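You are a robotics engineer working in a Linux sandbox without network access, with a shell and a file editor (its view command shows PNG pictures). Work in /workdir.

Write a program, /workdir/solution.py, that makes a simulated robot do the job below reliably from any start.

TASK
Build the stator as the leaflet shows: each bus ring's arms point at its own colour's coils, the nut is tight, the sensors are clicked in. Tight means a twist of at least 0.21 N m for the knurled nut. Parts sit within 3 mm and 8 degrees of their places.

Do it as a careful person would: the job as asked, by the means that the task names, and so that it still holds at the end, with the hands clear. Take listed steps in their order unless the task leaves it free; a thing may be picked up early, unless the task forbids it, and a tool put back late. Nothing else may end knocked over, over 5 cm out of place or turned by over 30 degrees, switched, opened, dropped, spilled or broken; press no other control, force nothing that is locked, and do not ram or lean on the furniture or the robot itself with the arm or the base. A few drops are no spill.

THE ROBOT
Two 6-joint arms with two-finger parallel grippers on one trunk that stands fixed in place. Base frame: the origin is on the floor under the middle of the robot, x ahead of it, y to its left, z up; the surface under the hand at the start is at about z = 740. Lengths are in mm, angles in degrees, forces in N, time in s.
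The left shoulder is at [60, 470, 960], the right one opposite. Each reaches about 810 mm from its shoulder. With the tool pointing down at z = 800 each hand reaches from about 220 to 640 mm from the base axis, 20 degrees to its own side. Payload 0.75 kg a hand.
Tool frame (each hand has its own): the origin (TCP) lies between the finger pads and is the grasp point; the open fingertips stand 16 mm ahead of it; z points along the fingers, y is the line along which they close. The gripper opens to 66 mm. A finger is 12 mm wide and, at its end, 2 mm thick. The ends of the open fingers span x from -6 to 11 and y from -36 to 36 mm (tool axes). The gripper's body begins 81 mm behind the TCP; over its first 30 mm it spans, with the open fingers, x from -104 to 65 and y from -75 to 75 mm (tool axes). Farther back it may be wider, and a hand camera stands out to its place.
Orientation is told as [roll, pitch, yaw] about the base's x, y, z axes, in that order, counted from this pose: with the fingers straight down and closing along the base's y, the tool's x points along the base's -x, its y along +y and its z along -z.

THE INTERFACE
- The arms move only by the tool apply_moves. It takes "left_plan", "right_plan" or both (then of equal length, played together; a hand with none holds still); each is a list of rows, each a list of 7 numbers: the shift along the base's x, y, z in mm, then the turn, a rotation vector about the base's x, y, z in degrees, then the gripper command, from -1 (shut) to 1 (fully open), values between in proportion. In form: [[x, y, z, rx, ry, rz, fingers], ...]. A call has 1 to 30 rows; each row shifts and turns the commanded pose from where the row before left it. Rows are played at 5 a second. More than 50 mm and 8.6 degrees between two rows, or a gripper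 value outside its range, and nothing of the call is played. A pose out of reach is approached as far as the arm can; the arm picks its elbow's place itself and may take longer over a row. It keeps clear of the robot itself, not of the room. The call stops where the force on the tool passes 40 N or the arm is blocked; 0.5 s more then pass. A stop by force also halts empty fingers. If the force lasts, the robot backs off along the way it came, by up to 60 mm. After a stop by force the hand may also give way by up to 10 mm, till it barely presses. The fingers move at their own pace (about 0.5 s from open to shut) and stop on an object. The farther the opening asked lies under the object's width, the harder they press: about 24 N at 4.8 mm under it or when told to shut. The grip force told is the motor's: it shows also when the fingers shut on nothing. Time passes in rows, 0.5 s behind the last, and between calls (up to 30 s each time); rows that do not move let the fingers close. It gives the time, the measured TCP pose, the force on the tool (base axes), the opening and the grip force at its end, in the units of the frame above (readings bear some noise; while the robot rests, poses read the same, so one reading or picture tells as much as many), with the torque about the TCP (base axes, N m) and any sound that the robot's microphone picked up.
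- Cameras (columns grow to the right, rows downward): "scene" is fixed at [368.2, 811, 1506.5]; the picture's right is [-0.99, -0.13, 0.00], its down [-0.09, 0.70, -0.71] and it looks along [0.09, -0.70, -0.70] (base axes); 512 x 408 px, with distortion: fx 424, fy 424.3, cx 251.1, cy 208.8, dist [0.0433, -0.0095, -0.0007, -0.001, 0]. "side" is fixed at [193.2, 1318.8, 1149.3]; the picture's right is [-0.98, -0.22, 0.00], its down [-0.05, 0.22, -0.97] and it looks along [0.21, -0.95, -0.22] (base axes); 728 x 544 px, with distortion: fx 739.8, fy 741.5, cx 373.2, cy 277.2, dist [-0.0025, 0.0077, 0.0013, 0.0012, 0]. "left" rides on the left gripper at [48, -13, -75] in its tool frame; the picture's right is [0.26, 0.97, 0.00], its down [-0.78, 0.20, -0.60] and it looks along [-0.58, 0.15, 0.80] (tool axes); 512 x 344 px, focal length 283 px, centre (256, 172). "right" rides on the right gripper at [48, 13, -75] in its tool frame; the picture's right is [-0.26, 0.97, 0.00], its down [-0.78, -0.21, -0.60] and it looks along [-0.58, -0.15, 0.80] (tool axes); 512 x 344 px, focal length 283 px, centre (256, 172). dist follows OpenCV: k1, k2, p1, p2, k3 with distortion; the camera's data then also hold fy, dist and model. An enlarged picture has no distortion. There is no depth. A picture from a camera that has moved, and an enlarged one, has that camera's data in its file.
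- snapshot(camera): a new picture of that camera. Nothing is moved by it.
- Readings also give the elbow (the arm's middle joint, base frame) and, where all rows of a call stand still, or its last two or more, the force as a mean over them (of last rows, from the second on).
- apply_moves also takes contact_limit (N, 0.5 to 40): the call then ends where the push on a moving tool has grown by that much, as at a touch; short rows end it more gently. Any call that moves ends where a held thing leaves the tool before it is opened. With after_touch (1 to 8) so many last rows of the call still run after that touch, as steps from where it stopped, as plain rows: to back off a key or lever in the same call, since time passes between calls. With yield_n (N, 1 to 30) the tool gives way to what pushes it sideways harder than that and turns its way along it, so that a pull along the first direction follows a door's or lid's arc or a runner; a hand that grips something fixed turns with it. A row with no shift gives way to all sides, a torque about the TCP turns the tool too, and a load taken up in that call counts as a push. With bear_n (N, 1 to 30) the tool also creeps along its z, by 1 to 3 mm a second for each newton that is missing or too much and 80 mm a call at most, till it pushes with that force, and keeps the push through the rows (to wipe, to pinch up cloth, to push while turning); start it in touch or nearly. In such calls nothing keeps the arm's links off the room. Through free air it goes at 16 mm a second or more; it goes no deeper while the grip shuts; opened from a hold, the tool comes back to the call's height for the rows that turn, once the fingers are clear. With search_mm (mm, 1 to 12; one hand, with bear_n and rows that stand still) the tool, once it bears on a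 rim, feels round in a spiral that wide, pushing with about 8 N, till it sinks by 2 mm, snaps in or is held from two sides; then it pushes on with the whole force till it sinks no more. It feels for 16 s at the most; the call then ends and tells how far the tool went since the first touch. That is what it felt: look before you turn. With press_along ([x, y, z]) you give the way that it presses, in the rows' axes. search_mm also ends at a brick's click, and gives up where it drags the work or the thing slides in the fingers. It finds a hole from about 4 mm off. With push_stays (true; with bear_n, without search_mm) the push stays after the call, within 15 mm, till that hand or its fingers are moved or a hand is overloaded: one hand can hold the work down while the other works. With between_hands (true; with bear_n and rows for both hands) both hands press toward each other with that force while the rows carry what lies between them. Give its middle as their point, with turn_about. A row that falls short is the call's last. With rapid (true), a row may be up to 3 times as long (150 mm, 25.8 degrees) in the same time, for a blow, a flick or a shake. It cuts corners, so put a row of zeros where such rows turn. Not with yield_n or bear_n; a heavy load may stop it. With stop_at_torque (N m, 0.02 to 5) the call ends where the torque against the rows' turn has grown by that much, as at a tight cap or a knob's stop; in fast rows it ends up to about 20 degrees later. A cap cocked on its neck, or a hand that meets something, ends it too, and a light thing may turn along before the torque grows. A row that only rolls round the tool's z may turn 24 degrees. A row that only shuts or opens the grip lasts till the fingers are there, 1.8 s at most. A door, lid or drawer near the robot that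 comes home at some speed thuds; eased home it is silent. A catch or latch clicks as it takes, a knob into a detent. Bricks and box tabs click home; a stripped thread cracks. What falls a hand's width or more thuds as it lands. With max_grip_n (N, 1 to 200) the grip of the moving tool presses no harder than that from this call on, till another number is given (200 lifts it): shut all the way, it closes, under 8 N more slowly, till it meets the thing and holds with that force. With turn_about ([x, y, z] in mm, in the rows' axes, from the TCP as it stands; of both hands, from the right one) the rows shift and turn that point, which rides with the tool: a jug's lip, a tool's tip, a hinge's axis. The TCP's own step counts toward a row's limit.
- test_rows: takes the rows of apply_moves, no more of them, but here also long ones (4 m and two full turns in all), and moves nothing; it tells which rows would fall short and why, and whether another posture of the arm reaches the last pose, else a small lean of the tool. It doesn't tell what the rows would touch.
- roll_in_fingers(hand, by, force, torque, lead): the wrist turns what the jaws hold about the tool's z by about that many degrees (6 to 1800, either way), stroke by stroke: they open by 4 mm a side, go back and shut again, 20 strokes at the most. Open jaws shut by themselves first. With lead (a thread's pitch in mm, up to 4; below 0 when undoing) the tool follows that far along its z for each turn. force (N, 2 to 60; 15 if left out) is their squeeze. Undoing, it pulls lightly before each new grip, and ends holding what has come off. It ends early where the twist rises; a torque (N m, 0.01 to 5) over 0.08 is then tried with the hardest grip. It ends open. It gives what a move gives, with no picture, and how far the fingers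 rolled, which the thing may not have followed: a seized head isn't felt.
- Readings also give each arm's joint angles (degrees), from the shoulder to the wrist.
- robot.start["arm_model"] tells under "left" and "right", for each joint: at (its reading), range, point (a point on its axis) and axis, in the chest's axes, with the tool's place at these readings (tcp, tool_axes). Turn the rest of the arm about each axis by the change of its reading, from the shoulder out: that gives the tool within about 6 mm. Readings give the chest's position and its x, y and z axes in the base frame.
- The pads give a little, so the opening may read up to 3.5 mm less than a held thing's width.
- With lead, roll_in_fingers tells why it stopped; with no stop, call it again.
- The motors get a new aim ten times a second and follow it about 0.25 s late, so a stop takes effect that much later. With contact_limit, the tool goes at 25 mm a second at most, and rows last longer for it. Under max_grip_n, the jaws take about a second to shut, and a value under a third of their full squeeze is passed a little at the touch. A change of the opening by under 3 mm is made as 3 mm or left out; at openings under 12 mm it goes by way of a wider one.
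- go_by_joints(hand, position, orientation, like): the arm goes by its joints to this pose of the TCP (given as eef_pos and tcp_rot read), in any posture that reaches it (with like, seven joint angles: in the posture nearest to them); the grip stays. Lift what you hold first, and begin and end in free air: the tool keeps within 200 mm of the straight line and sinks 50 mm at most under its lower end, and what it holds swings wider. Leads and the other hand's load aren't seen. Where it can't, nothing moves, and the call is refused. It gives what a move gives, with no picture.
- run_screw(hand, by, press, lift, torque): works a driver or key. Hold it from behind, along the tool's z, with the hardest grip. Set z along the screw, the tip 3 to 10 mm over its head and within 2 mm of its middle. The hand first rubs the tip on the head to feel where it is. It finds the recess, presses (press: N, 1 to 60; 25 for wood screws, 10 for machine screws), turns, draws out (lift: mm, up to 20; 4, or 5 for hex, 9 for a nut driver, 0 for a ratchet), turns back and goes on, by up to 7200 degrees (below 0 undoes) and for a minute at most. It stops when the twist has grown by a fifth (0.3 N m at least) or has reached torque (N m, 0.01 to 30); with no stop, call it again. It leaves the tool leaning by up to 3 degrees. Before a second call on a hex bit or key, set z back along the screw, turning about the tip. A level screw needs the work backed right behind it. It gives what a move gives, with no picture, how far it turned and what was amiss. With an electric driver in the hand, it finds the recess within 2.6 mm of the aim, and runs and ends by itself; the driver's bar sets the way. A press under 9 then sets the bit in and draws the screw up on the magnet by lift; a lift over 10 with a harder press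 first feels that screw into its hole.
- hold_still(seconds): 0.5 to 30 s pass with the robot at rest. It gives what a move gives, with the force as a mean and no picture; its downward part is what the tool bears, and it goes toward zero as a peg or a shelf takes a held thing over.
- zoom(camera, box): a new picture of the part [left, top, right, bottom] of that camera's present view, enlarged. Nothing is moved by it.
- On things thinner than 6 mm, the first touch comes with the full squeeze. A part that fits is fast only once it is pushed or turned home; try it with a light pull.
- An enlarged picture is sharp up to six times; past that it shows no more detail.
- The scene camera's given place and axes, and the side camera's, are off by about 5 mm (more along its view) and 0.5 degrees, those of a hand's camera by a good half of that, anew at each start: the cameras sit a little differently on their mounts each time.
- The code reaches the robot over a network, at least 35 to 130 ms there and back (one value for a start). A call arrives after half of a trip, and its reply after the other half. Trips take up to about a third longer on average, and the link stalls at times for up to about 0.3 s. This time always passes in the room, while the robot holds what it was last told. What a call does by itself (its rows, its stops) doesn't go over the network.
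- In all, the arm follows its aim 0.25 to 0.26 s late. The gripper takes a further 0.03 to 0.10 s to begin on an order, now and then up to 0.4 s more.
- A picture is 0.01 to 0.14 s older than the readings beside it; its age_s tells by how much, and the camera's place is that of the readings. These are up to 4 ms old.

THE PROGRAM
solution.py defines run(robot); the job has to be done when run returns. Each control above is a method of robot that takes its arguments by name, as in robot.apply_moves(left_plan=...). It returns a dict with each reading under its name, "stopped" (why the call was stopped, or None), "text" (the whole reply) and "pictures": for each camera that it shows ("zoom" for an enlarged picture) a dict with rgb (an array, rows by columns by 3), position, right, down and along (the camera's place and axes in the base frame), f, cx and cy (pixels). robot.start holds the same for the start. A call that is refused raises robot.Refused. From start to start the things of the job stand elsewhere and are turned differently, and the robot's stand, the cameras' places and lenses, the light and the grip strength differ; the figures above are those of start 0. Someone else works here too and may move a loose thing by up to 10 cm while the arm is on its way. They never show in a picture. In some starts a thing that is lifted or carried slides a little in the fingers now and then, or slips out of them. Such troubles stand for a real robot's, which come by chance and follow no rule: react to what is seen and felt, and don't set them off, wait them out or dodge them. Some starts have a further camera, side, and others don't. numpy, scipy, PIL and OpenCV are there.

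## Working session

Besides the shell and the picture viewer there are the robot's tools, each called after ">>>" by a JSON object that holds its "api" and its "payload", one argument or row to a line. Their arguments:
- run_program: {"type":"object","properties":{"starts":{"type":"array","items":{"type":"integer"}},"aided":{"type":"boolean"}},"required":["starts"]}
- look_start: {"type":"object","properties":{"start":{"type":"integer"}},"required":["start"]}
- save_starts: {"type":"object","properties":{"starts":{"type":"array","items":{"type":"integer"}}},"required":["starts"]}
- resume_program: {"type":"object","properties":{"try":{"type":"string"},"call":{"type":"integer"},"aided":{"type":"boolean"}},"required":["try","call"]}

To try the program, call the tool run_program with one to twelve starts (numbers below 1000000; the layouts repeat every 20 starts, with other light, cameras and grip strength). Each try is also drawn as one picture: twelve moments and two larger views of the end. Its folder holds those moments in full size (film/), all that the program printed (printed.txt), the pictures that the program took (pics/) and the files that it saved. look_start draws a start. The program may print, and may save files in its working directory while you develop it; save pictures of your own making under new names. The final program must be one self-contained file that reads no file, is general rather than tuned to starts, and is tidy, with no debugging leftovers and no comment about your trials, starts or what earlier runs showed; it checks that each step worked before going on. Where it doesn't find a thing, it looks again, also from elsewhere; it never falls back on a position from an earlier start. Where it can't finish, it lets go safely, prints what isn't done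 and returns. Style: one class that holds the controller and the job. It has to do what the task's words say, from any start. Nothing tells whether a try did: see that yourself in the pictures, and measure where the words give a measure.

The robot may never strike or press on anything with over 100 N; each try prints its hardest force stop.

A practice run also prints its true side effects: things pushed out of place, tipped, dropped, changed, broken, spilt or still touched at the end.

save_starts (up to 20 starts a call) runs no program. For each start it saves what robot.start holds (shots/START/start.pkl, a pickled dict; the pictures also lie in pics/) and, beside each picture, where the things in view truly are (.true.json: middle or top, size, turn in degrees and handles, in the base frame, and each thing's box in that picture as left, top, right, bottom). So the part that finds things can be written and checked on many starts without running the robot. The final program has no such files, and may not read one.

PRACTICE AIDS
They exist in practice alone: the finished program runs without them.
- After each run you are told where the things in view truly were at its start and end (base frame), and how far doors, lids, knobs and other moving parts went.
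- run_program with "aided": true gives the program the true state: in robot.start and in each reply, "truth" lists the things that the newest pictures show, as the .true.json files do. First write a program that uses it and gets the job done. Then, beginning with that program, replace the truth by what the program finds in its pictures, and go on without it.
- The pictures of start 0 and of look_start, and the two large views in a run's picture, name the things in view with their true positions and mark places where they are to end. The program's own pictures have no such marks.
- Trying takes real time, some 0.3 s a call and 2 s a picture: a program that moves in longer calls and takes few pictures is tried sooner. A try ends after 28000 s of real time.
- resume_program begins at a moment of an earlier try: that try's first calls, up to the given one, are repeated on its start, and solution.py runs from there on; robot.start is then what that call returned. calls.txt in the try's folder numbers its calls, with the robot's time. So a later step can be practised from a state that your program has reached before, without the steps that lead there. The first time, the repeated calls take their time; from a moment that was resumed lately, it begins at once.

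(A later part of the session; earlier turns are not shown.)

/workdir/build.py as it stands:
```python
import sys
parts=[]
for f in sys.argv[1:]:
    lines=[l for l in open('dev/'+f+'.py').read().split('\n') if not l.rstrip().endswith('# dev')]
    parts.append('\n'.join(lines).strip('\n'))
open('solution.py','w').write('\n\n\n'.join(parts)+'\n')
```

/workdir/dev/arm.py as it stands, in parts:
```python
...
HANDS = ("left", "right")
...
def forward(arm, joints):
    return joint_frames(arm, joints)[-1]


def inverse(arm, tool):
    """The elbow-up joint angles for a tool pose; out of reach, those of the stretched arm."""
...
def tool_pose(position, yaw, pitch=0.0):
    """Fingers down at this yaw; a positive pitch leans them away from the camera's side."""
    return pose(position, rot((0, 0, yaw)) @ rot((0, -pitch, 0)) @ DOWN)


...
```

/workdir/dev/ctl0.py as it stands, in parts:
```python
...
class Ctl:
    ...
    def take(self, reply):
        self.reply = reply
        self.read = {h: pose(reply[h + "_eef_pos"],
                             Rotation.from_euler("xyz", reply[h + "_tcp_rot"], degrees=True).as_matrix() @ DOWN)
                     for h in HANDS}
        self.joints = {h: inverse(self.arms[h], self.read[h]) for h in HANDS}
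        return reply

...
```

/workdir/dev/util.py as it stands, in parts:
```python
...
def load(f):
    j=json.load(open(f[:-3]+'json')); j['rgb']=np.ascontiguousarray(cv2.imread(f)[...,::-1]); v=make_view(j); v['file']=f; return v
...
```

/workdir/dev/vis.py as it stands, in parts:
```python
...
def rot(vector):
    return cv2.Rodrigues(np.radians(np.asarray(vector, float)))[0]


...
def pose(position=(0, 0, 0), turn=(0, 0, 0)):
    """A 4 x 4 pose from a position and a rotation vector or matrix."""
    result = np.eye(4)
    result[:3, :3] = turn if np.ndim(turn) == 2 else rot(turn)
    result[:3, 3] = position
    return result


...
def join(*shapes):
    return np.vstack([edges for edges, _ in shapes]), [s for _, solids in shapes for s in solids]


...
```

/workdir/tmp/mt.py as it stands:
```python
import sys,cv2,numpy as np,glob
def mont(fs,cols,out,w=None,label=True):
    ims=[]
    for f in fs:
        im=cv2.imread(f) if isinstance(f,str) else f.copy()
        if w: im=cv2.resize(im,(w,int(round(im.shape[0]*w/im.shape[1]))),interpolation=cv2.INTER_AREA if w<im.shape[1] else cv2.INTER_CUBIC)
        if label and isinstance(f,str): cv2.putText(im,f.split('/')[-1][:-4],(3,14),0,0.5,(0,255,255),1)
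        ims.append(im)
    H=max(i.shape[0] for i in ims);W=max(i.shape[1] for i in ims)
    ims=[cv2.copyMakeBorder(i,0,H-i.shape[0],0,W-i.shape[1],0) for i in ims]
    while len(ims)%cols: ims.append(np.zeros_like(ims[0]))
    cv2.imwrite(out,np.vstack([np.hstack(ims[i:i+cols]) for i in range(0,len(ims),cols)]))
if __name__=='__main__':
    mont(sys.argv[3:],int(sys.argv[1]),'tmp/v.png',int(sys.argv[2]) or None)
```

>>> {"api": "run_program", "payload": {
  "starts": [1,10,15],
  "aided": true
}}

```text
start 1: the program ran to its end; ended at 375 s after 295 calls; force stops 0; side effects: none; picture: runs/008_start1/film.png
truly, at the start (base frame, mm): stator back iron middle [430.0, 140.0, 789.0], turned -90.0 degrees; red coil middle [451.0, 304.0, 752.0], turned 176.0 degrees; red coil middle [413.0, -99.0, 752.0], turned 67.0 degrees; yellow coil middle [354.0, 330.0, 752.0], turned 83.0 degrees; yellow coil middle [290.0, -97.0, 752.0], turned -22.0 degrees; blue coil middle [435.0, 495.0, 752.0], turned 55.0 degrees; blue coil middle [324.0, -268.0, 752.0], turned 160.0 degrees; red coil middle [288.0, 402.0, 752.0], turned -139.0 degrees; red coil middle [348.0, -172.0, 752.0], turned -104.0 degrees; yellow coil middle [424.0, 402.0, 752.0], turned -88.0 degrees; yellow coil middle [277.0, 31.0, 752.0], turned 10.0 degrees; blue coil middle [384.0, 575.0, 752.0], turned 112.0 degrees; blue coil middle [483.0, -19.0, 752.0], turned 64.0 degrees; red bus ring middle [626.0, 419.0, 744.0], turned 120.0 degrees; yellow bus ring middle [662.0, 560.0, 744.0], turned 168.0 degrees; blue bus ring middle [566.0, 302.0, 744.0], turned -176.0 degrees
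truly, at the end (base frame, mm): stator back iron middle [430.0, 140.0, 789.0], turned -90.0 degrees; red coil middle [451.0, 304.0, 752.0], turned 176.0 degrees; red coil middle [413.0, -99.0, 752.0], turned 67.0 degrees; yellow coil middle [354.0, 330.0, 752.0], turned 83.0 degrees; yellow coil middle [290.0, -97.0, 752.0], turned -22.0 degrees; blue coil middle [435.0, 495.0, 752.0], turned 55.0 degrees; blue coil middle [324.0, -268.0, 752.0], turned 160.0 degrees; red coil middle [288.0, 402.0, 752.0], turned -139.0 degrees; red coil middle [348.0, -172.0, 752.0], turned -104.0 degrees; yellow coil middle [424.0, 402.0, 752.0], turned -88.0 degrees; yellow coil middle [277.0, 31.0, 752.0], turned 10.0 degrees; blue coil middle [384.0, 575.0, 752.0], turned 112.0 degrees; blue coil middle [483.0, -19.0, 752.0], turned 64.0 degrees; red bus ring middle [626.0, 419.0, 744.0], turned 120.0 degrees; yellow bus ring middle [662.0, 560.0, 744.0], turned 168.0 degrees; blue bus ring middle [566.0, 302.0, 744.0], turned -176.0 degrees
 [ 0.03  1.13 -1.82  0.12  0.86 -0.03]
right go 334.8 31 err [ 0.5  3.4 12.6 -0.6 -0.4 -0.3] run [  17.7  -25.5   37.5  -38.4  -56.7 -156.8] seen [-0.11 -1.48  1.45 -0.7  -2.88  0.58]
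right settle 335.7 1 err [-3.  -0.1 -9.5 -0.7  0.6 -0.3] run [-0.4  0.   2.5 -0.2 -3.1  0.6] seen [-0.52  0.18  1.09 -0.67 -2.65  0.73]
right settle2 336.6 1 err [ 0.5 -1.5  6.1 -0.4  0.5 -0.9] run [-0.3 -1.  -0.4  0.   0.2 -0.8] seen [-0.4  -1.17  0.49 -0.81 -2.62  0.91]
right small 337.4 1 err [ 1.   0.5  0.2  0.   0.  -0.3] run [-0.8 -0.4  2.   0.5 -3.4  0.5] seen [-0.31 -1.33  1.36 -0.83 -2.8   0.77]
right small 338.5 2 err [-0.1  0.7 -1.5 -0.   0.2 -0. ] run [ 1.1  0.3 -0.2 -3.4  0.5  1. ] seen [-0.07 -0.08  0.6  -1.09 -2.53  0.86]
right up 339.7 2 err [ 0.9  1.1 -1.2  0.1 -0.1 -0.1] run [ 0.1 -2.4 -3.2  2.   5.  -3.2] seen [-0.02 -1.63  0.73 -0.67 -2.32  0.55]
right down 341.1 4 err [-0.1  1.1  0.2 -0.2 -0.2  0.3] run [ 0.   1.8  3.5 -2.1 -4.7  3.1] seen [-0.16 -0.24  1.59 -0.9  -2.92  0.98]
right go 351.7 46 err [ 1.1 -3.5 -0.4 -0.3 -2.  -0.5] run [-25.   12.7   3.   27.6  -7.4 271.3] seen [-0.67  0.57  0.13  1.4  -1.15 -1.15]
right go 359.8 34 err [ 1.6  0.1 -1.1  0.6  1.5 -0. ] run [   6.4    5.4    0.8   15.4   -1.9 -227.9] seen [ 0.52 -0.04  0.66 -0.34 -1.85  0.39]
right go 362.1 8 err [-1.5  0.1  1.1  0.8  0.1  0.4] run [  5.6  10.    3.4 -15.   -7.8  33. ] seen [ 0.58  0.53 -0.12 -1.35 -1.02  1.18]
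right settle 363.0 1 err [-2.1 -2.9 -4.4 -0.5  0.5  0. ] run [ 0.1  0.6 -0.8 -0.6  0.8  0.8] seen [ 0.61  0.27 -0.65 -1.48 -0.66  1.29]
right settle2 363.8 1 err [ 0.2  0.1 -0.3 -0.2  0.1 -0.1] run [ 0.  -0.3 -0.5 -0.1  0.1  0.1] seen [ 0.62 -1.48 -0.3  -1.47 -1.06  1.21]
right small 364.6 1 err [ 2.3 -1.8 -0.2  0.4  0.1 -0.5] run [-0.3 -0.  -1.4  0.1  1.3 -0.7] seen [ 0.29 -1.3  -0.68 -1.02 -0.58  0.99]
right small 365.4 1 err [ 1.4  1.7  1.1  0.1 -0.1 -0.2] run [ 0.3 -0.6  2.5  0.3 -3.1 -1.5] seen [ 0.66 -1.48  0.45 -1.03 -1.33  0.81]
right up 366.7 2 err [ 0.8  0.5  1.2 -0.1 -0.1  0.1] run [ 0.  -2.9 -1.2 -0.   4.2 -0.1] seen [ 0.64 -1.53 -0.34 -1.31 -0.89  0.82]
right down 368.2 4 err [-1.3 -0.9 -0.5  0.1  0.   0.2] run [ 0.   2.7  2.1  0.2 -4.8 -0. ] seen [ 0.62  0.49 -0.05 -1.15 -1.01  1.05]
right go 371.1 11 err [ 1.6  0.   3.5  0.  -0.5  0.3] run [-15.3 -11.2  12.3  26.1 -24.6  -5.8] seen [ 0.35 -1.27  0.25 -0.81 -1.2   1.2 ]
right  374.8 15 err [ 1.9 -1.2 -1.6 -0.2 -0.6 -0.4] run [-52.5   0.2  -3.3 -26.5  36.5  43.8] seen [ 0.47  0.56 -0.46 -1.06 -0.03  0.98]

start 10: the program ran to its end; ended at 368 s after 291 calls; force stops 0; side effects: none; picture: runs/008_start10/film.png
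truly, at the start (base frame, mm): stator back iron middle [516.0, 144.0, 789.0], turned -85.0 degrees; red coil middle [471.0, 318.0, 752.0], turned -75.0 degrees; red coil middle [469.0, -101.0, 752.0], turned -57.0 degrees; yellow coil middle [389.0, 304.0, 752.0], turned -92.0 degrees; yellow coil middle [295.0, -77.0, 752.0], turned -103.0 degrees; blue coil middle [360.0, 594.0, 752.0], turned 1.0 degrees; blue coil middle [359.0, -196.0, 752.0], turned -17.0 degrees; red coil middle [315.0, 412.0, 752.0], turned 177.0 degrees; red coil middle [489.0, -239.0, 752.0], turned -78.0 degrees; yellow coil middle [381.0, 407.0, 752.0], turned -95.0 degrees; yellow coil middle [296.0, 84.0, 752.0], turned -102.0 degrees; blue coil middle [447.0, 500.0, 752.0], turned -110.0 degrees; blue coil middle [393.0, -36.0, 752.0], turned -45.0 degrees; red bus ring middle [586.0, 440.0, 744.0], turned -75.0 degrees; yellow bus ring middle [631.0, 538.0, 744.0], turned -100.0 degrees; blue bus ring middle [582.0, 338.0, 744.0], turned -86.0 degrees
truly, at the end (base frame, mm): stator back iron middle [516.0, 144.0, 789.0], turned -85.0 degrees; red coil middle [471.0, 318.0, 752.0], turned -75.0 degrees; red coil middle [469.0, -101.0, 752.0], turned -57.0 degrees; yellow coil middle [389.0, 304.0, 752.0], turned -92.0 degrees; yellow coil middle [295.0, -77.0, 752.0], turned -103.0 degrees; blue coil middle [360.0, 594.0, 752.0], turned 1.0 degrees; blue coil middle [359.0, -196.0, 752.0], turned -17.0 degrees; red coil middle [315.0, 412.0, 752.0], turned 177.0 degrees; red coil middle [489.0, -239.0, 752.0], turned -78.0 degrees; yellow coil middle [381.0, 407.0, 752.0], turned -95.0 degrees; yellow coil middle [296.0, 84.0, 752.0], turned -102.0 degrees; blue coil middle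 [447.0, 500.0, 752.0], turned -110.0 degrees; blue coil middle [393.0, -36.0, 752.0], turned -45.0 degrees; red bus ring middle [586.0, 440.0, 744.0], turned -75.0 degrees; yellow bus ring middle [631.0, 538.0, 744.0], turned -100.0 degrees; blue bus ring middle [582.0, 338.0, 744.0], turned -86.0 degrees
3  63.6] seen [-0.34  0.31 -0.4   0.71 -0.26 -0.26]
right go 337.6 35 err [-3.1  1.2 -2.2 -0.7  2.3  0.1] run [   2.4    0.7   -6.7    5.7    4.4 -238.8] seen [ 0.28 -1.07  1.44  0.12 -2.57 -0.06]
right settle 338.7 2 err [ 1.9 -2.2 -5.3 -0.1  0.6 -0.3] run [-0.1 -1.4  1.9 -0.6 -2.8  0.2] seen [ 0.11 -2.47  1.74 -0.16 -2.64  0.17]
right settle2 339.5 1 err [ 0.3  0.5 -0.2 -0.  -0.1  0.2] run [ 0.4 -0.8  0.3 -0.3 -0.1  0.2] seen [ 0.21 -2.53  1.79 -0.09 -2.57  0.3 ]
right small 340.4 1 err [-0.6 -1.3  0.7  0.2  0.3 -0. ] run [ 0.5 -0.1  0.2 -0.7 -0.8  0.3] seen [ 0.43 -2.34  1.63 -0.39 -2.72  0.56]
right small 341.3 1 err [ 1.5  0.2  1.7  0.1 -0.4  0.2] run [-0.6  0.1  0.2  1.3  1.2 -1.2] seen [ 0.12 -1.01  1.85  0.26 -2.5   0.16]
right up 342.5 2 err [ 0.4 -2.  -4.7 -0.1  0.3  0. ] run [ 0.  -1.3 -3.3  0.1  5.   0.3] seen [ 0.36 -2.6   0.94  0.22 -2.04  0.87]
right down 344.1 4 err [ 2.1 -0.4  0.1  0.1 -0.2 -0.4] run [ 0.2  1.1  3.  -0.  -4.5  0.2] seen [ 0.59 -1.17  2.15 -0.39 -2.64  0.68]
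right go 346.4 8 err [-2.9  0.1  3.5  0.1  0.1  0.1] run [23.7 10.2  1.  -6.9 -1.5 18.3] seen [ 0.39 -0.57  1.76 -0.55 -2.82  0.65]
right go 352.0 24 err [-0.4 -0.4 -3.2  1.2 -0.6 -0.4] run [-12.   -5.4   3.5   5.9   5.9 143.3] seen [ 0.23 -1.39 -0.47 -0.42  0.5   0.58]
right go 355.7 15 err [ 4.8  6.1  8.4  1.8 -0.4  0.6] run [ 19.2   0.9  22.3  -0.5 -12.1 -65.5] seen [ 0.89  0.3   0.59 -1.43 -1.23  1.34]
right settle 356.7 1 err [-1.1 -4.3 -0.8 -1.3  0.9 -0. ] run [ 0.4  0.4  1.1 -0.6  0.3  1.2] seen [ 1.11 -0.02  0.92 -1.61 -0.97  1.61]
right settle2 357.5 1 err [-1.2 -0.5 -2.8 -0.4 -0.1  0.2] run [ 0.2 -0.3  0.3 -0.2 -1.6  0.3] seen [ 0.89 -1.64  0.73 -1.32 -1.09  1.44]
right small 358.3 1 err [ 1.3 -0.4  1.1  0.1  0.1  0.4] run [ 0.6 -0.2  0.5 -0.1 -0.3  1.4] seen [ 1.12 -1.6   0.9  -1.47 -1.3   2.13]
right small 359.3 1 err [-1.1  0.6  1.7  0.2  0.2 -0.6] run [ 0.4 -0.  -0.4 -1.3  0.1  0.1] seen [ 1.08 -1.41  0.11 -1.77 -1.14  1.61]
right up 360.4 2 err [ 1.3 -1.4 -1.7 -0.  -0.3 -0.2] run [-0.  -2.1 -2.5 -0.3  4.6 -0.7] seen [ 0.57 -1.34 -0.36 -1.53 -0.63  1.16]
right down 361.8 4 err [-4.3 -0.4 -1.   0.5  0.4 -0.1] run [ 0.1  2.4  2.1  0.2 -4.3 -0. ] seen [ 0.85  0.46 -0.09 -1.04 -0.54  1.09]
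right go 364.5 9 err [-1.5 -1.7 -4.8 -0.1  0.2 -0.8] run [-21.9  29.7   5.2   1.   -6.6  11.6] seen [ 0.6   0.66 -1.42 -1.04  0.36  0.87]
right  368.2 15 err [ 6.  -3.3 13.8 -0.5 -2.1  0.2] run [-51.9 -72.5  79.7   0.    8.7  -5.4] seen [ 1.03 -0.54  0.66 -0.98 -0.25  1.33]

start 15: the program ran to its end; ended at 391 s after 293 calls; force stops 0; side effects: none; picture: runs/008_start15/film.png
truly, at the start (base frame, mm): stator back iron middle [436.0, 145.0, 789.0], turned -93.0 degrees; red coil middle [445.0, 289.0, 752.0], turned -87.0 degrees; red coil middle [577.0, -64.0, 752.0], turned 100.0 degrees; yellow coil middle [335.0, 294.0, 752.0], turned -71.0 degrees; yellow coil middle [394.0, -91.0, 752.0], turned -71.0 degrees; blue coil middle [445.0, 473.0, 752.0], turned 8.0 degrees; blue coil middle [315.0, -179.0, 752.0], turned -73.0 degrees; red coil middle [323.0, 411.0, 752.0], turned -113.0 degrees; red coil middle [400.0, -220.0, 752.0], turned -115.0 degrees; yellow coil middle [443.0, 358.0, 752.0], turned 116.0 degrees; yellow coil middle [342.0, 0.0, 752.0], turned 173.0 degrees; blue coil middle [382.0, 567.0, 752.0], turned 135.0 degrees; blue coil middle [497.0, -2.0, 752.0], turned -177.0 degrees; red bus ring middle [550.0, 455.0, 744.0], turned -78.0 degrees; yellow bus ring middle [514.0, 600.0, 744.0], turned 12.0 degrees; blue bus ring middle [589.0, 301.0, 744.0], turned -100.0 degrees
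truly, at the end (base frame, mm): stator back iron middle [436.0, 145.0, 789.0], turned -93.0 degrees; red coil middle [445.0, 289.0, 752.0], turned -87.0 degrees; red coil middle [577.0, -64.0, 752.0], turned 100.0 degrees; yellow coil middle [335.0, 294.0, 752.0], turned -71.0 degrees; yellow coil middle [394.0, -91.0, 752.0], turned -71.0 degrees; blue coil middle [445.0, 473.0, 752.0], turned 8.0 degrees; blue coil middle [315.0, -179.0, 752.0], turned -73.0 degrees; red coil middle [323.0, 411.0, 752.0], turned -113.0 degrees; red coil middle [400.0, -220.0, 752.0], turned -115.0 degrees; yellow coil middle [443.0, 358.0, 752.0], turned 116.0 degrees; yellow coil middle [342.0, 0.0, 752.0], turned 173.0 degrees; blue coil middle [382.0, 567.0, 752.0], turned 135.0 degrees; blue coil middle [497.0, -2.0, 752.0], turned -177.0 degrees; red bus ring middle [550.0, 455.0, 744.0], turned -78.0 degrees; yellow bus ring middle [514.0, 600.0, 744.0], turned 12.0 degrees; blue bus ring middle [589.0, 301.0, 744.0], turned -100.0 degrees
 -14.7] seen [-0.06  0.02  1.28 -1.22 -2.08  0.34]
right go 353.9 8 err [ 0.6 -2.2  1.6 -0.2 -0.5  1.1] run [ -4.2   4.2  42.6  -1.3 -22.9  -3.9] seen [-0.05  0.5   0.93 -1.49 -2.01  1.06]
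right settle 354.9 1 err [ 2.1  1.3  1.  -0.2 -0.1 -0.9] run [ 0.   0.5 -0.4  0.7  0.1  0.7] seen [-0.06  0.21  0.63 -0.99 -1.98  0.82]
right settle2 355.8 1 err [ 0.4  1.8  2.2  0.4 -0.  -0.4] run [ 0.  -0.3  0.7  0.2 -0.5 -1. ] seen [-0.06 -0.97  1.13 -1.33 -2.07  0.65]
right small 356.8 2 err [-0.7  1.  -0.3  0.2 -0.1  0.3] run [ 1.5  0.5 -1.4 -2.6  3.2  2.7] seen [ 0.24  0.25  0.51 -1.54 -1.7   0.99]
right small 358.0 2 err [-1.   0.1  1.1 -0.3 -0.2  0.2] run [-2.6  1.6 -0.4  2.7 -2.2 -3.5] seen [-0.36  0.43  0.48 -0.9  -2.27  0.3 ]
right up 359.2 2 err [ 0.6  0.1 -0.7  0.2  0.1 -0.2] run [-0.3 -3.1 -2.   0.4  5.  -0.3] seen [-0.22 -1.09  0.49 -1.07 -1.53  0.35]
right down 360.6 4 err [ 0.9  0.1 -0.   0.1 -0.1  0.5] run [ 0.1  3.2  1.9 -0.1 -5.   0. ] seen [ 0.31  0.37  1.21 -1.54 -2.1   0.97]
right go 363.6 11 err [ 1.6  2.  -1.9 -1.2  0.2  0.1] run [ 10.5  19.5 -36.  -13.8  18.  -33.6] seen [ 0.16 -0.99  2.43 -1.16 -3.13  0.61]
right go 369.6 26 err [-2.8  0.6  0.7  1.3 -1.4  0.5] run [ -5.  -28.   43.   -4.7 -22.5 164.2] seen [-0.89 -0.54  0.61  0.03 -0.87 -0.31]
right go 375.4 25 err [ 1.3 -0.7  7.  -0.   1.4 -0.7] run [ -1.6  10.3   0.7 -12.7  -1.5   1.2] seen [-0.21 -0.06  2.19 -2.42 -2.99  2.22]
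right settle 376.4 1 err [-0.4  0.6  0.4  0.   0.3  0. ] run [ 0.7  0.3  1.6 -2.5 -2.1  2.5] seen [-0.12 -0.08  2.43 -2.9  -3.23  2.67]
right settle2 377.4 1 err [-0.2  0.1 -0.7  0.1 -0.   0.2] run [ 0.  -0.   0.2 -0.5 -0.2  0.5] seen [-0.15 -0.37  2.24 -2.81 -2.92  2.68]
right small 378.2 1 err [-0.6  0.9  2.9 -1.   0.7  1.2] run [-0.2  0.9 -2.1  1.7  2.  -1.2] seen [-0.34 -0.16  1.47 -1.85 -2.25  1.86]
right small 379.4 2 err [ 2.4  0.   0.3 -0.1 -0.2 -0.2] run [ 0.3 -0.2  2.2 -3.5 -2.4  5. ] seen [ 0.03 -0.62  2.61 -2.55 -3.04  2.49]
right up 380.6 2 err [-0.9 -1.2 -5.4 -0.7  0.6  0.1] run [ 0.2 -3.4 -1.8  2.4  4.3 -3.7] seen [ 0.04 -1.3   1.35 -1.87 -2.28  1.93]
right down 382.1 4 err [-1.9 -1.6 -2.1 -0.3  0.3  0.2] run [ 0.   2.5  2.  -2.2 -4.5  3.7] seen [ 0.   -0.15  2.16 -2.58 -2.94  2.68]
right go 388.1 26 err [ 2.7 -3.3 -0.5  0.  -2.4 -1.7] run [ -2.2   9.1   2.6  33.5  -6.1 126.8] seen [-0.65  0.75  0.51  0.41 -0.64 -0.62]
right  391.3 12 err [-1.1  5.6 -0.6  1.1  0.4 -0.2] run [-61.    0.   -3.    2.3  17.1 -53.6] seen [-1.07  0.73  0.39 -0.61 -1.12 -1.03]
```

```bash
ls /workdir/runs
```

```text
002_start0
003_start0
004_start15
005_start1
006_start1
007_start12
008_start1
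008_start10
008_start15
```

```bash
cd /workdir; export OMP_NUM_THREADS=1 OPENBLAS_NUM_THREADS=1; cat > tmp/a1.py <<'E'
import sys; sys.path.insert(0,'dev')
from util import *
from arm import *
from scipy.optimize import least_squares
for s in (1,10,15):
    D=pickle.load(open(f'runs/008_start{s}/log.pkl','rb'))
    for h in HANDS:
        arm=D['arms'][h]; M=[m for m in D['log'] if m['kind']=='move' and m['hand']==h]
        C=[forward(arm,m['aim']) for m in M]; Q=np.array([m['q'] for m in M]); S=np.sign([m['run'] for m in M]); big=np.abs([m['run'] for m in M])>0.6
        ext=np.array([[np.hypot(*(forward(arm,q)[:2,3]-arm[0][:2]))/500,np.sin(np.radians(q[1]+q[2]))] for q in Q])
        def lead(x): return np.array([inverse(arm,pose(c[:3,3]+x[:3],c[:3,:3]@rot(x[3:6]))) for c in C])-Q
        def res(x):
            L=lead(x); r=L-S*x[6:12]
            r[:,1]-=x[12]+x[13]*ext[:,0]+S[:,1]*x[14]*(ext[:,0]-1); r[:,2]-=x[15]+x[16]*ext[:,1]+S[:,2]*x[17]*(ext[:,1]-.8)
            return r*big
        f=least_squares(lambda x:np.r_[res(x).ravel(),x*1e-2],np.zeros(18),loss='soft_l1',f_scale=.2)
        r=res(f.x); print(s,h,'off',f.x[:6],'play',f.x[6:12],'sh',f.x[12:15],'el',f.x[15:],'rms',np.sqrt((r**2).sum(0)/big.sum(0)), 'start rpy',D['log'][0]['reply'][h+'_tcp_rot'])
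E
python3 tmp/a1.py; head -5 runs/008_start1/calls.txt | cut -c1-400;  python3 -c "
import pickle
for s in (1,10,15):
    d=pickle.load(open(f'shots/{s}/start.pkl','rb')); print([d[h+k] for h in ('left','right') for k in ('_eef_pos','_tcp_rot')])"
```

```text
1 left off [-0.47 -1.6   7.23  1.   -0.69 -0.04] play [0.1  0.9  0.45 0.16 0.19 0.15] sh [ 0.26 -1.36  0.92] el [-0.23 -0.28 -0.63] rms [0.17 0.23 0.27 0.23 0.28 0.26] start rpy [0.7, 0.5, -0.3]
1 right off [ 0.24  0.04  6.28 -0.8  -0.66  0.03] play [0.17 0.95 0.3  0.15 0.2  0.06] sh [ 0.41 -1.41  1.13] el [-1.9   1.37  1.33] rms [0.15 0.2  0.29 0.16 0.27 0.2 ] start rpy [0.5, 0.8, 0.1]
10 left off [-1.65 -0.17  8.98  0.95 -0.67  0.01] play [0.15 0.85 0.4  0.14 0.2  0.13] sh [ 0.05 -1.4   0.8 ] el [-0.82  0.65  0.25] rms [0.15 0.25 0.44 0.16 0.34 0.18] start rpy [0.9, 0.5, -0.2]
10 right off [ 0.89  0.43  5.85 -0.76 -0.82 -0.1 ] play [0.1  0.92 0.68 0.2  0.26 0.18] sh [ 0.11 -1.25  0.99] el [ 0.16 -0.76 -1.45] rms [0.17 0.2  0.54 0.14 0.3  0.24] start rpy [0.4, -0.3, 0.0]
15 left off [-1.79  0.26  7.91  0.9  -0.67  0.03] play [0.09 0.82 0.45 0.16 0.29 0.19] sh [ 0.4  -1.7   0.77] el [ 0.15 -0.53  0.16] rms [0.17 0.17 0.32 0.2  0.29 0.28] start rpy [0.8, 0.6, -0.2]
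15 right off [-1.5   1.43  8.98 -0.74 -0.84 -0.1 ] play [0.2  0.78 0.41 0.22 0.24 0.2 ] sh [-0.58 -0.83  0.68] el [ 2.49 -2.85 -0.56] rms [0.33 0.16 0.32 0.17 0.29 0.37] start rpy [0.4, -0.2, -0.1]
1 2.4 s apply_moves
2 5.7 s apply_moves
3 5.8 s snapshot
4 6.5 s apply_moves
5 7.3 s apply_moves
[[328.8, 127.3, 1009.3], [0.6, 0.6, -0.3], [309.5, -170.5, 1063.9], [-0.6, 0.5, 0.2]]
[[326.0, 137.1, 1053.4], [0.7, 0.5, -0.2], [364.4, -201.8, 986.4], [-0.5, 0.7, 0.1]]
[[327.4, 132.8, 1019.7], [0.8, 0.5, -0.2], [367.5, -196.8, 1002.7], [-0.6, 0.7, 0.2]]
```

```bash
cd /workdir; export OMP_NUM_THREADS=1 OPENBLAS_NUM_THREADS=1; cat > tmp/a2.py <<'E'
import sys; sys.path.insert(0,'dev')
from util import *
from arm import *
D=pickle.load(open(f'runs/008_start1/log.pkl','rb')); h='left'; x=np.array([-0.47,-1.6,7.23,1,-.69,-.04])
arm=D['arms'][h]; M=[m for m in D['log'] if m['hand']==h]
pq=None;n=0
for m in M[:75]:
    if m['kind']=='shot':
        continue
    c=forward(arm,m['aim']); a=inverse(arm,pose(c[:3,3]+x[:3],c[:3,:3]@rot(x[3:])))
    if pq is not None:
        print('%-7s'%m['tag'],' | '.join('%6.2f %6.2f %5.2f'%(np.clip(a[j]-pa[j],-99,99),np.clip(m['q'][j]-pq[j],-99,99),a[j]-m['q'][j]) for j in range(6)))
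    pq=m['q'];pa=a
E
python3 tmp/a2.py
```

```text
settle   -0.43  -0.01 -0.17 |  -1.67  -0.09 -1.59 |  -0.06  -0.09 -0.15 |   1.27   0.80 -0.12 |  -1.45  -1.19 -0.44 |  -0.43  -0.02  0.16
settle2  -0.26  -0.18 -0.24 |  -0.32  -0.29 -1.63 |  -0.01  -0.01 -0.15 |   0.27   0.29 -0.14 |  -0.30  -0.21 -0.53 |  -0.41  -0.19 -0.06
small    -1.08  -1.22 -0.10 |  -0.90  -0.92 -1.61 |   1.37   0.94  0.28 |   0.53   0.82 -0.42 |  -2.43  -2.34 -0.62 |  -2.29  -2.39  0.04
small     1.16   1.20 -0.13 |   1.86   0.15  0.10 |   0.76   1.09 -0.05 |  -0.72  -0.98 -0.17 |   2.85   2.14  0.09 |   1.47   1.70 -0.19
up       -0.39  -0.07 -0.45 |  -3.85  -2.25 -1.51 |  -4.78  -4.06 -0.78 |   2.74   2.37  0.20 |   4.04   4.22 -0.08 |  -4.11  -3.83 -0.47
down     -0.32  -0.42 -0.35 |   4.00   2.76 -0.27 |   4.39   3.53  0.09 |  -2.32  -2.07 -0.04 |  -5.72  -5.78 -0.03 |   3.33   2.91 -0.05
go      -13.26 -13.37 -0.24 |  16.35  16.40 -0.31 | -14.14 -14.13  0.07 |  -4.90  -4.59 -0.35 |  14.66  14.74 -0.10 |  35.99  36.06 -0.12
go      -37.93 -38.01 -0.16 |  10.08   9.84 -0.08 | -27.86 -26.52 -1.27 |  40.31  39.84  0.11 |  -2.68  -2.49 -0.29 | -99.00 -99.00 -0.37
go       24.94  24.75  0.02 |  -6.08  -5.93 -0.23 |   3.63   3.13 -0.77 |  -4.46  -4.24 -0.12 |  29.59  29.15  0.15 |  94.90  94.54 -0.01
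settle    0.10   0.05  0.08 |  -1.68   0.06 -1.96 |   2.71   1.76  0.17 |   0.88   0.54  0.22 |  -2.39  -2.01 -0.22 |  -1.14  -0.53 -0.62
settle2   0.05   0.08  0.04 |  -1.29  -1.29 -1.96 |   0.85   0.91  0.11 |   0.28   0.45  0.06 |  -0.31  -0.21 -0.32 |   0.81   0.05  0.14
small     1.23   1.21  0.07 |   2.27   0.62 -0.31 |  -1.20  -0.33 -0.76 |  -2.82  -2.42 -0.34 |  -0.09  -0.45  0.04 |   1.50   1.42  0.23
small    -0.63  -0.31 -0.25 |  -1.66   0.02 -1.99 |  -1.02  -1.31 -0.48 |   2.31   1.66  0.31 |   1.73   1.94 -0.17 |  -1.98  -1.49 -0.27
up       -0.21  -0.26 -0.20 |  -0.92  -1.11 -1.80 |  -4.00  -3.80 -0.68 |   0.23   0.46  0.08 |   4.92   4.69  0.06 |   1.41   1.01  0.13
down      0.32   0.09  0.03 |   2.52   1.21 -0.49 |   5.03   3.89  0.45 |  -0.65  -0.37 -0.20 |  -5.26  -4.80 -0.41 |  -1.05  -0.61 -0.30
go      -24.64 -24.44 -0.16 |  26.35  26.05 -0.19 | -36.87 -35.61 -0.80 |  -4.02  -4.34  0.12 |   5.96   5.34  0.22 | -99.00 -99.00 -0.20
go       32.80  32.87 -0.23 | -19.34 -17.50 -2.04 |  26.94  26.29 -0.15 | -24.77 -24.26 -0.38 |  -0.56  -0.42  0.08 |  41.07  40.91 -0.04
go       -4.55  -4.66 -0.12 |   0.11  -1.67 -0.26 |   9.40   9.39 -0.14 |  22.20  21.62  0.19 | -19.14 -18.76 -0.30 |  68.57  68.71 -0.18
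settle   -0.40  -0.28 -0.24 |  -1.72   0.03 -2.01 |   0.32   0.47 -0.28 |   0.93   1.13 -0.00 |  -0.56  -0.81 -0.05 |  -1.33  -1.11 -0.40
settle2  -0.12  -0.21 -0.14 |  -0.28  -0.43 -1.86 |  -0.22  -0.01 -0.49 |  -1.43  -1.02 -0.41 |   0.84   0.64  0.15 |  -0.28  -0.42 -0.26
small     1.02   0.79  0.08 |  -0.37  -0.23 -2.00 |   1.84   1.37 -0.02 |  -1.56  -1.39 -0.58 |  -2.73  -2.41 -0.17 |   1.95   1.31  0.37
small    -0.81  -0.45 -0.28 |   2.86   1.03 -0.16 |  -2.95  -1.87 -1.10 |   3.66   2.88  0.20 |   3.89   3.32  0.40 |  -2.12  -1.62 -0.13
up       -0.13  -0.16 -0.25 |  -3.39  -1.47 -2.08 |  -3.79  -4.20 -0.70 |   0.16   0.26  0.10 |   5.02   5.56 -0.13 |   0.57   0.63 -0.19
down      0.34   0.03  0.06 |   3.50   1.62 -0.20 |   4.27   3.57 -0.01 |  -0.71  -0.48 -0.12 |  -5.41  -5.09 -0.45 |  -0.44  -0.37 -0.25
go        1.79   1.89 -0.03 |  -1.69  -1.85 -0.05 |   2.52   2.67 -0.15 |  -0.10  -0.46  0.23 |   5.63   5.28 -0.10 |  99.00  99.00 -0.02
go       20.25  19.88  0.34 | -36.93 -36.18 -0.80 |  46.17  45.97  0.06 |   3.22   3.41  0.04 |  14.61  14.73 -0.21 | -99.00 -99.00 -0.15
go      -14.80 -14.34 -0.12 |  46.30  45.52 -0.02 | -56.75 -56.41 -0.29 | -22.18 -22.32  0.19 |   6.41   6.35 -0.15 |  99.00  99.00  0.02
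settle    1.05   0.84  0.09 |  -0.98   0.02 -1.02 |   1.33   1.11 -0.07 |  -1.23  -0.75 -0.29 |   2.00   1.77  0.07 |   0.46   0.13  0.35
settle2   0.02   0.02  0.09 |  -0.95  -0.04 -1.94 |   0.08   0.23 -0.22 |  -0.16  -0.14 -0.32 |  -1.49  -1.08 -0.34 |   0.32   0.56  0.11
small    -1.04  -0.99  0.04 |   2.42   0.52 -0.04 |  -5.08  -4.29 -1.01 |   2.04   1.73 -0.01 |   2.34   1.70  0.31 |  -3.89  -3.57 -0.21
small     1.67   1.58  0.13 |  -3.30  -1.22 -2.12 |   5.21   3.64  0.56 |  -3.94  -3.43 -0.52 |  -2.93  -2.09 -0.53 |   4.66   4.02  0.43
up        0.04  -0.02  0.19 |  -1.99  -2.18 -1.94 |  -3.22  -1.84 -0.81 |  -0.52  -0.73 -0.30 |   4.62   3.81  0.28 |  -2.04  -1.70  0.08
down      0.06   0.04  0.21 |   3.68   1.66  0.08 |   4.18   3.79 -0.43 |   0.91   0.70 -0.09 |  -4.86  -4.68  0.10 |   2.46   2.56 -0.02
go       14.29  14.37  0.13 | -50.13 -50.39  0.33 |  67.63  67.22 -0.02 |  21.29  21.01  0.18 | -41.52 -41.12 -0.31 | -21.05 -21.26  0.20
go       -2.26  -2.26  0.13 |   7.76   7.98  0.12 |  -6.20  -6.20 -0.03 |  -3.80  -3.28 -0.34 | -11.61 -11.03 -0.89 | -99.00 -99.00  0.36
go      -21.72 -21.67  0.08 |  24.39  24.77 -0.26 | -45.60 -45.11 -0.51 |   4.41   4.18 -0.12 |  30.33  29.70 -0.26 |  -4.14  -4.15  0.37
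settle    0.83   0.54  0.37 |  -3.89  -2.57 -1.59 |  -0.42  -0.28 -0.66 |  -0.36  -0.14 -0.34 |   1.11   1.13 -0.28 |   1.01   1.08  0.30
settle2  -0.73  -0.26 -0.10 |   3.00   1.49 -0.08 |   0.27  -0.04 -0.35 |  -0.19  -0.28 -0.25 |  -0.58  -0.28 -0.59 |  -1.02  -0.67 -0.04
small    -0.49  -0.61  0.02 |   1.55   1.68 -0.21 |  -1.95  -1.77 -0.54 |   2.14   1.76  0.13 |   2.16   1.88 -0.31 |   1.56   1.23  0.29
small     0.52   0.24  0.30 |   0.16   0.02 -0.08 |  -1.14  -0.56 -1.12 |  -0.74  -0.33 -0.28 |   1.42   0.73  0.39 |  -1.50  -1.36  0.15
up       -0.33  -0.05  0.02 |  -2.63  -1.36 -1.34 |  -4.58  -4.18 -1.52 |  -0.06  -0.29 -0.06 |   5.90   5.79  0.49 |   0.33   0.22  0.26
down     -0.00  -0.11  0.13 |   2.76   1.16  0.26 |   4.70   3.92 -0.74 |   0.44   0.40 -0.02 |  -6.10  -5.87  0.26 |   0.15   0.09  0.32
go       35.41  35.28  0.25 |  -7.52  -7.09 -0.16 |  18.16  17.50 -0.09 | -11.93 -11.77 -0.18 |  -4.03  -3.83  0.06 | -63.32 -62.91 -0.10
go       -6.36  -6.13  0.02 |  -0.88  -0.78 -0.26 |   8.89   8.50  0.30 |  -2.31  -2.35 -0.13 |   3.48   3.71 -0.17 |  99.00  99.00  0.46
```

```bash
cd /workdir; cat > dev/exp2.py <<'E'
from ctl0 import *  # dev

def run(robot):
    np.set_printoptions(precision=2, suppress=True, linewidth=200)
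    C = Ctl(robot); h = "left"; arm = C.arms[h]
    r = C.take(robot.go_by_joints(hand=h, position=[430, 200, 900], orientation=[0, 0, -20]))
    print(r["text"][:600])
    C.command[h] = tool_pose((430, 200, 900), -20)
    L = []
    def rows(tag, rr, **kw):
        for x in rr:
            C.command[h] = pose(C.command[h][:3, 3] + x[:3], rot(x[3:]) @ C.command[h][:3, :3])
        C.take(robot.apply_moves(left_plan=[[*map(float, x), 1.0] for x in rr], **kw))
        L.append((tag, C.reply["clock"], C.command[h], C.read[h], C.reply["left_joint angles"], C.reply["left_ft_force"], C.reply["stopped"]))
    Z = np.zeros(6)
    for i in range(8): rows("zero", [Z])
    for ax in (1, 0, 2):
        for s in (1, -1):
            for i in range(14): rows("step%d%+d" % (ax, s), [np.eye(6)[ax] * s * (1.5 if ax == 2 else .7)])
    for n in (1, 2, 5, 12):
        for i in range(7):
            rows("up%d" % n, [np.array([-10, 20, 40, 0, 0, 5.]) / 2] * 2)
            rows("dn%d" % n, [-np.array([-10, 20, 40, 0, 0, 5.]) / n] * n)
    for i in range(7):
        rows("upz", [np.array([-10, 20, 40, 0, 0, 5.]) / 2] * 2)
        rows("dnz", [-np.array([-10, 20, 40, 0, 0, 5.]) / 2] * 2 + [Z] * 4)
    for i in range(6):
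        C.take(robot.hold_still(seconds=2)); L.append(("hold", C.reply["clock"], C.command[h], C.read[h], C.reply["left_joint angles"], C.reply["left_ft_force"], None))
    pickle.dump(dict(L=L, arm=arm), open("log.pkl", "wb"))
E
python3 build.py vis models arm ctl0 exp2
```

```text
(no output)
```

>>> {"api": "run_program", "payload": {
  "starts": [1]
}}

```text
start 1: the program ran to its end; ended at 182 s after 169 calls; force stops 0; side effects: none; picture: runs/009_start1/film.png
truly, at the start (base frame, mm): stator back iron middle [430.0, 140.0, 789.0], turned -90.0 degrees; red coil middle [451.0, 304.0, 752.0], turned 176.0 degrees; red coil middle [413.0, -99.0, 752.0], turned 67.0 degrees; yellow coil middle [354.0, 330.0, 752.0], turned 83.0 degrees; yellow coil middle [290.0, -97.0, 752.0], turned -22.0 degrees; blue coil middle [435.0, 495.0, 752.0], turned 55.0 degrees; blue coil middle [324.0, -268.0, 752.0], turned 160.0 degrees; red coil middle [288.0, 402.0, 752.0], turned -139.0 degrees; red coil middle [348.0, -172.0, 752.0], turned -104.0 degrees; yellow coil middle [424.0, 402.0, 752.0], turned -88.0 degrees; yellow coil middle [277.0, 31.0, 752.0], turned 10.0 degrees; blue coil middle [384.0, 575.0, 752.0], turned 112.0 degrees; blue coil middle [483.0, -19.0, 752.0], turned 64.0 degrees; red bus ring middle [626.0, 419.0, 744.0], turned 120.0 degrees; yellow bus ring middle [662.0, 560.0, 744.0], turned 168.0 degrees; blue bus ring middle [566.0, 302.0, 744.0], turned -176.0 degrees
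truly, at the end (base frame, mm): stator back iron middle [430.0, 140.0, 789.0], turned -90.0 degrees; red coil middle [451.0, 304.0, 752.0], turned 176.0 degrees; red coil middle [413.0, -99.0, 752.0], turned 67.0 degrees; yellow coil middle [354.0, 330.0, 752.0], turned 83.0 degrees; yellow coil middle [290.0, -97.0, 752.0], turned -22.0 degrees; blue coil middle [435.0, 495.0, 752.0], turned 55.0 degrees; blue coil middle [324.0, -268.0, 752.0], turned 160.0 degrees; red coil middle [288.0, 402.0, 752.0], turned -139.0 degrees; red coil middle [348.0, -172.0, 752.0], turned -104.0 degrees; yellow coil middle [424.0, 402.0, 752.0], turned -88.0 degrees; yellow coil middle [277.0, 31.0, 752.0], turned 10.0 degrees; blue coil middle [384.0, 575.0, 752.0], turned 112.0 degrees; blue coil middle [483.0, -19.0, 752.0], turned 64.0 degrees; red bus ring middle [626.0, 419.0, 744.0], turned 120.0 degrees; yellow bus ring middle [662.0, 560.0, 744.0], turned 168.0 degrees; blue bus ring middle [566.0, 302.0, 744.0], turned -176.0 degrees
clock: 1.3
left_eef_pos: [429.6, 200.8, 897.9]
left_tcp_rot: [0.2, 0.4, -19.7]
left_ft_force: [1.3, 0.2, 3.5]
left_torque: [0.07, 0.2, 0.02]
left_opening: 66.0
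left_finger_force: 0.1
left_joint angles: [36.1, 24.8, 0.0, 86.7, -0.1, 69.0, 16.4]
left_elbow: [205.0, 363.9, 1208.1]
right_eef_pos: [309.4, -170.5, 1063.9]
right_tcp_rot: [-0.6, 0.5, 0.2]
right_ft_force: [1.5, 0.9, -0.3]
right_torque: [0.0, 0.01, 0.03]
right_opening: 66.0
right_finger_force: 0.1
right_joint angles: [50.2, 6.4, 0.0, 81.3, 0.0, 93.1, 49.9]
right_elbow: [118.9, -399.0, 1251.0]
chest position: [0.1, 0.0, 960.1]
chest axes
```

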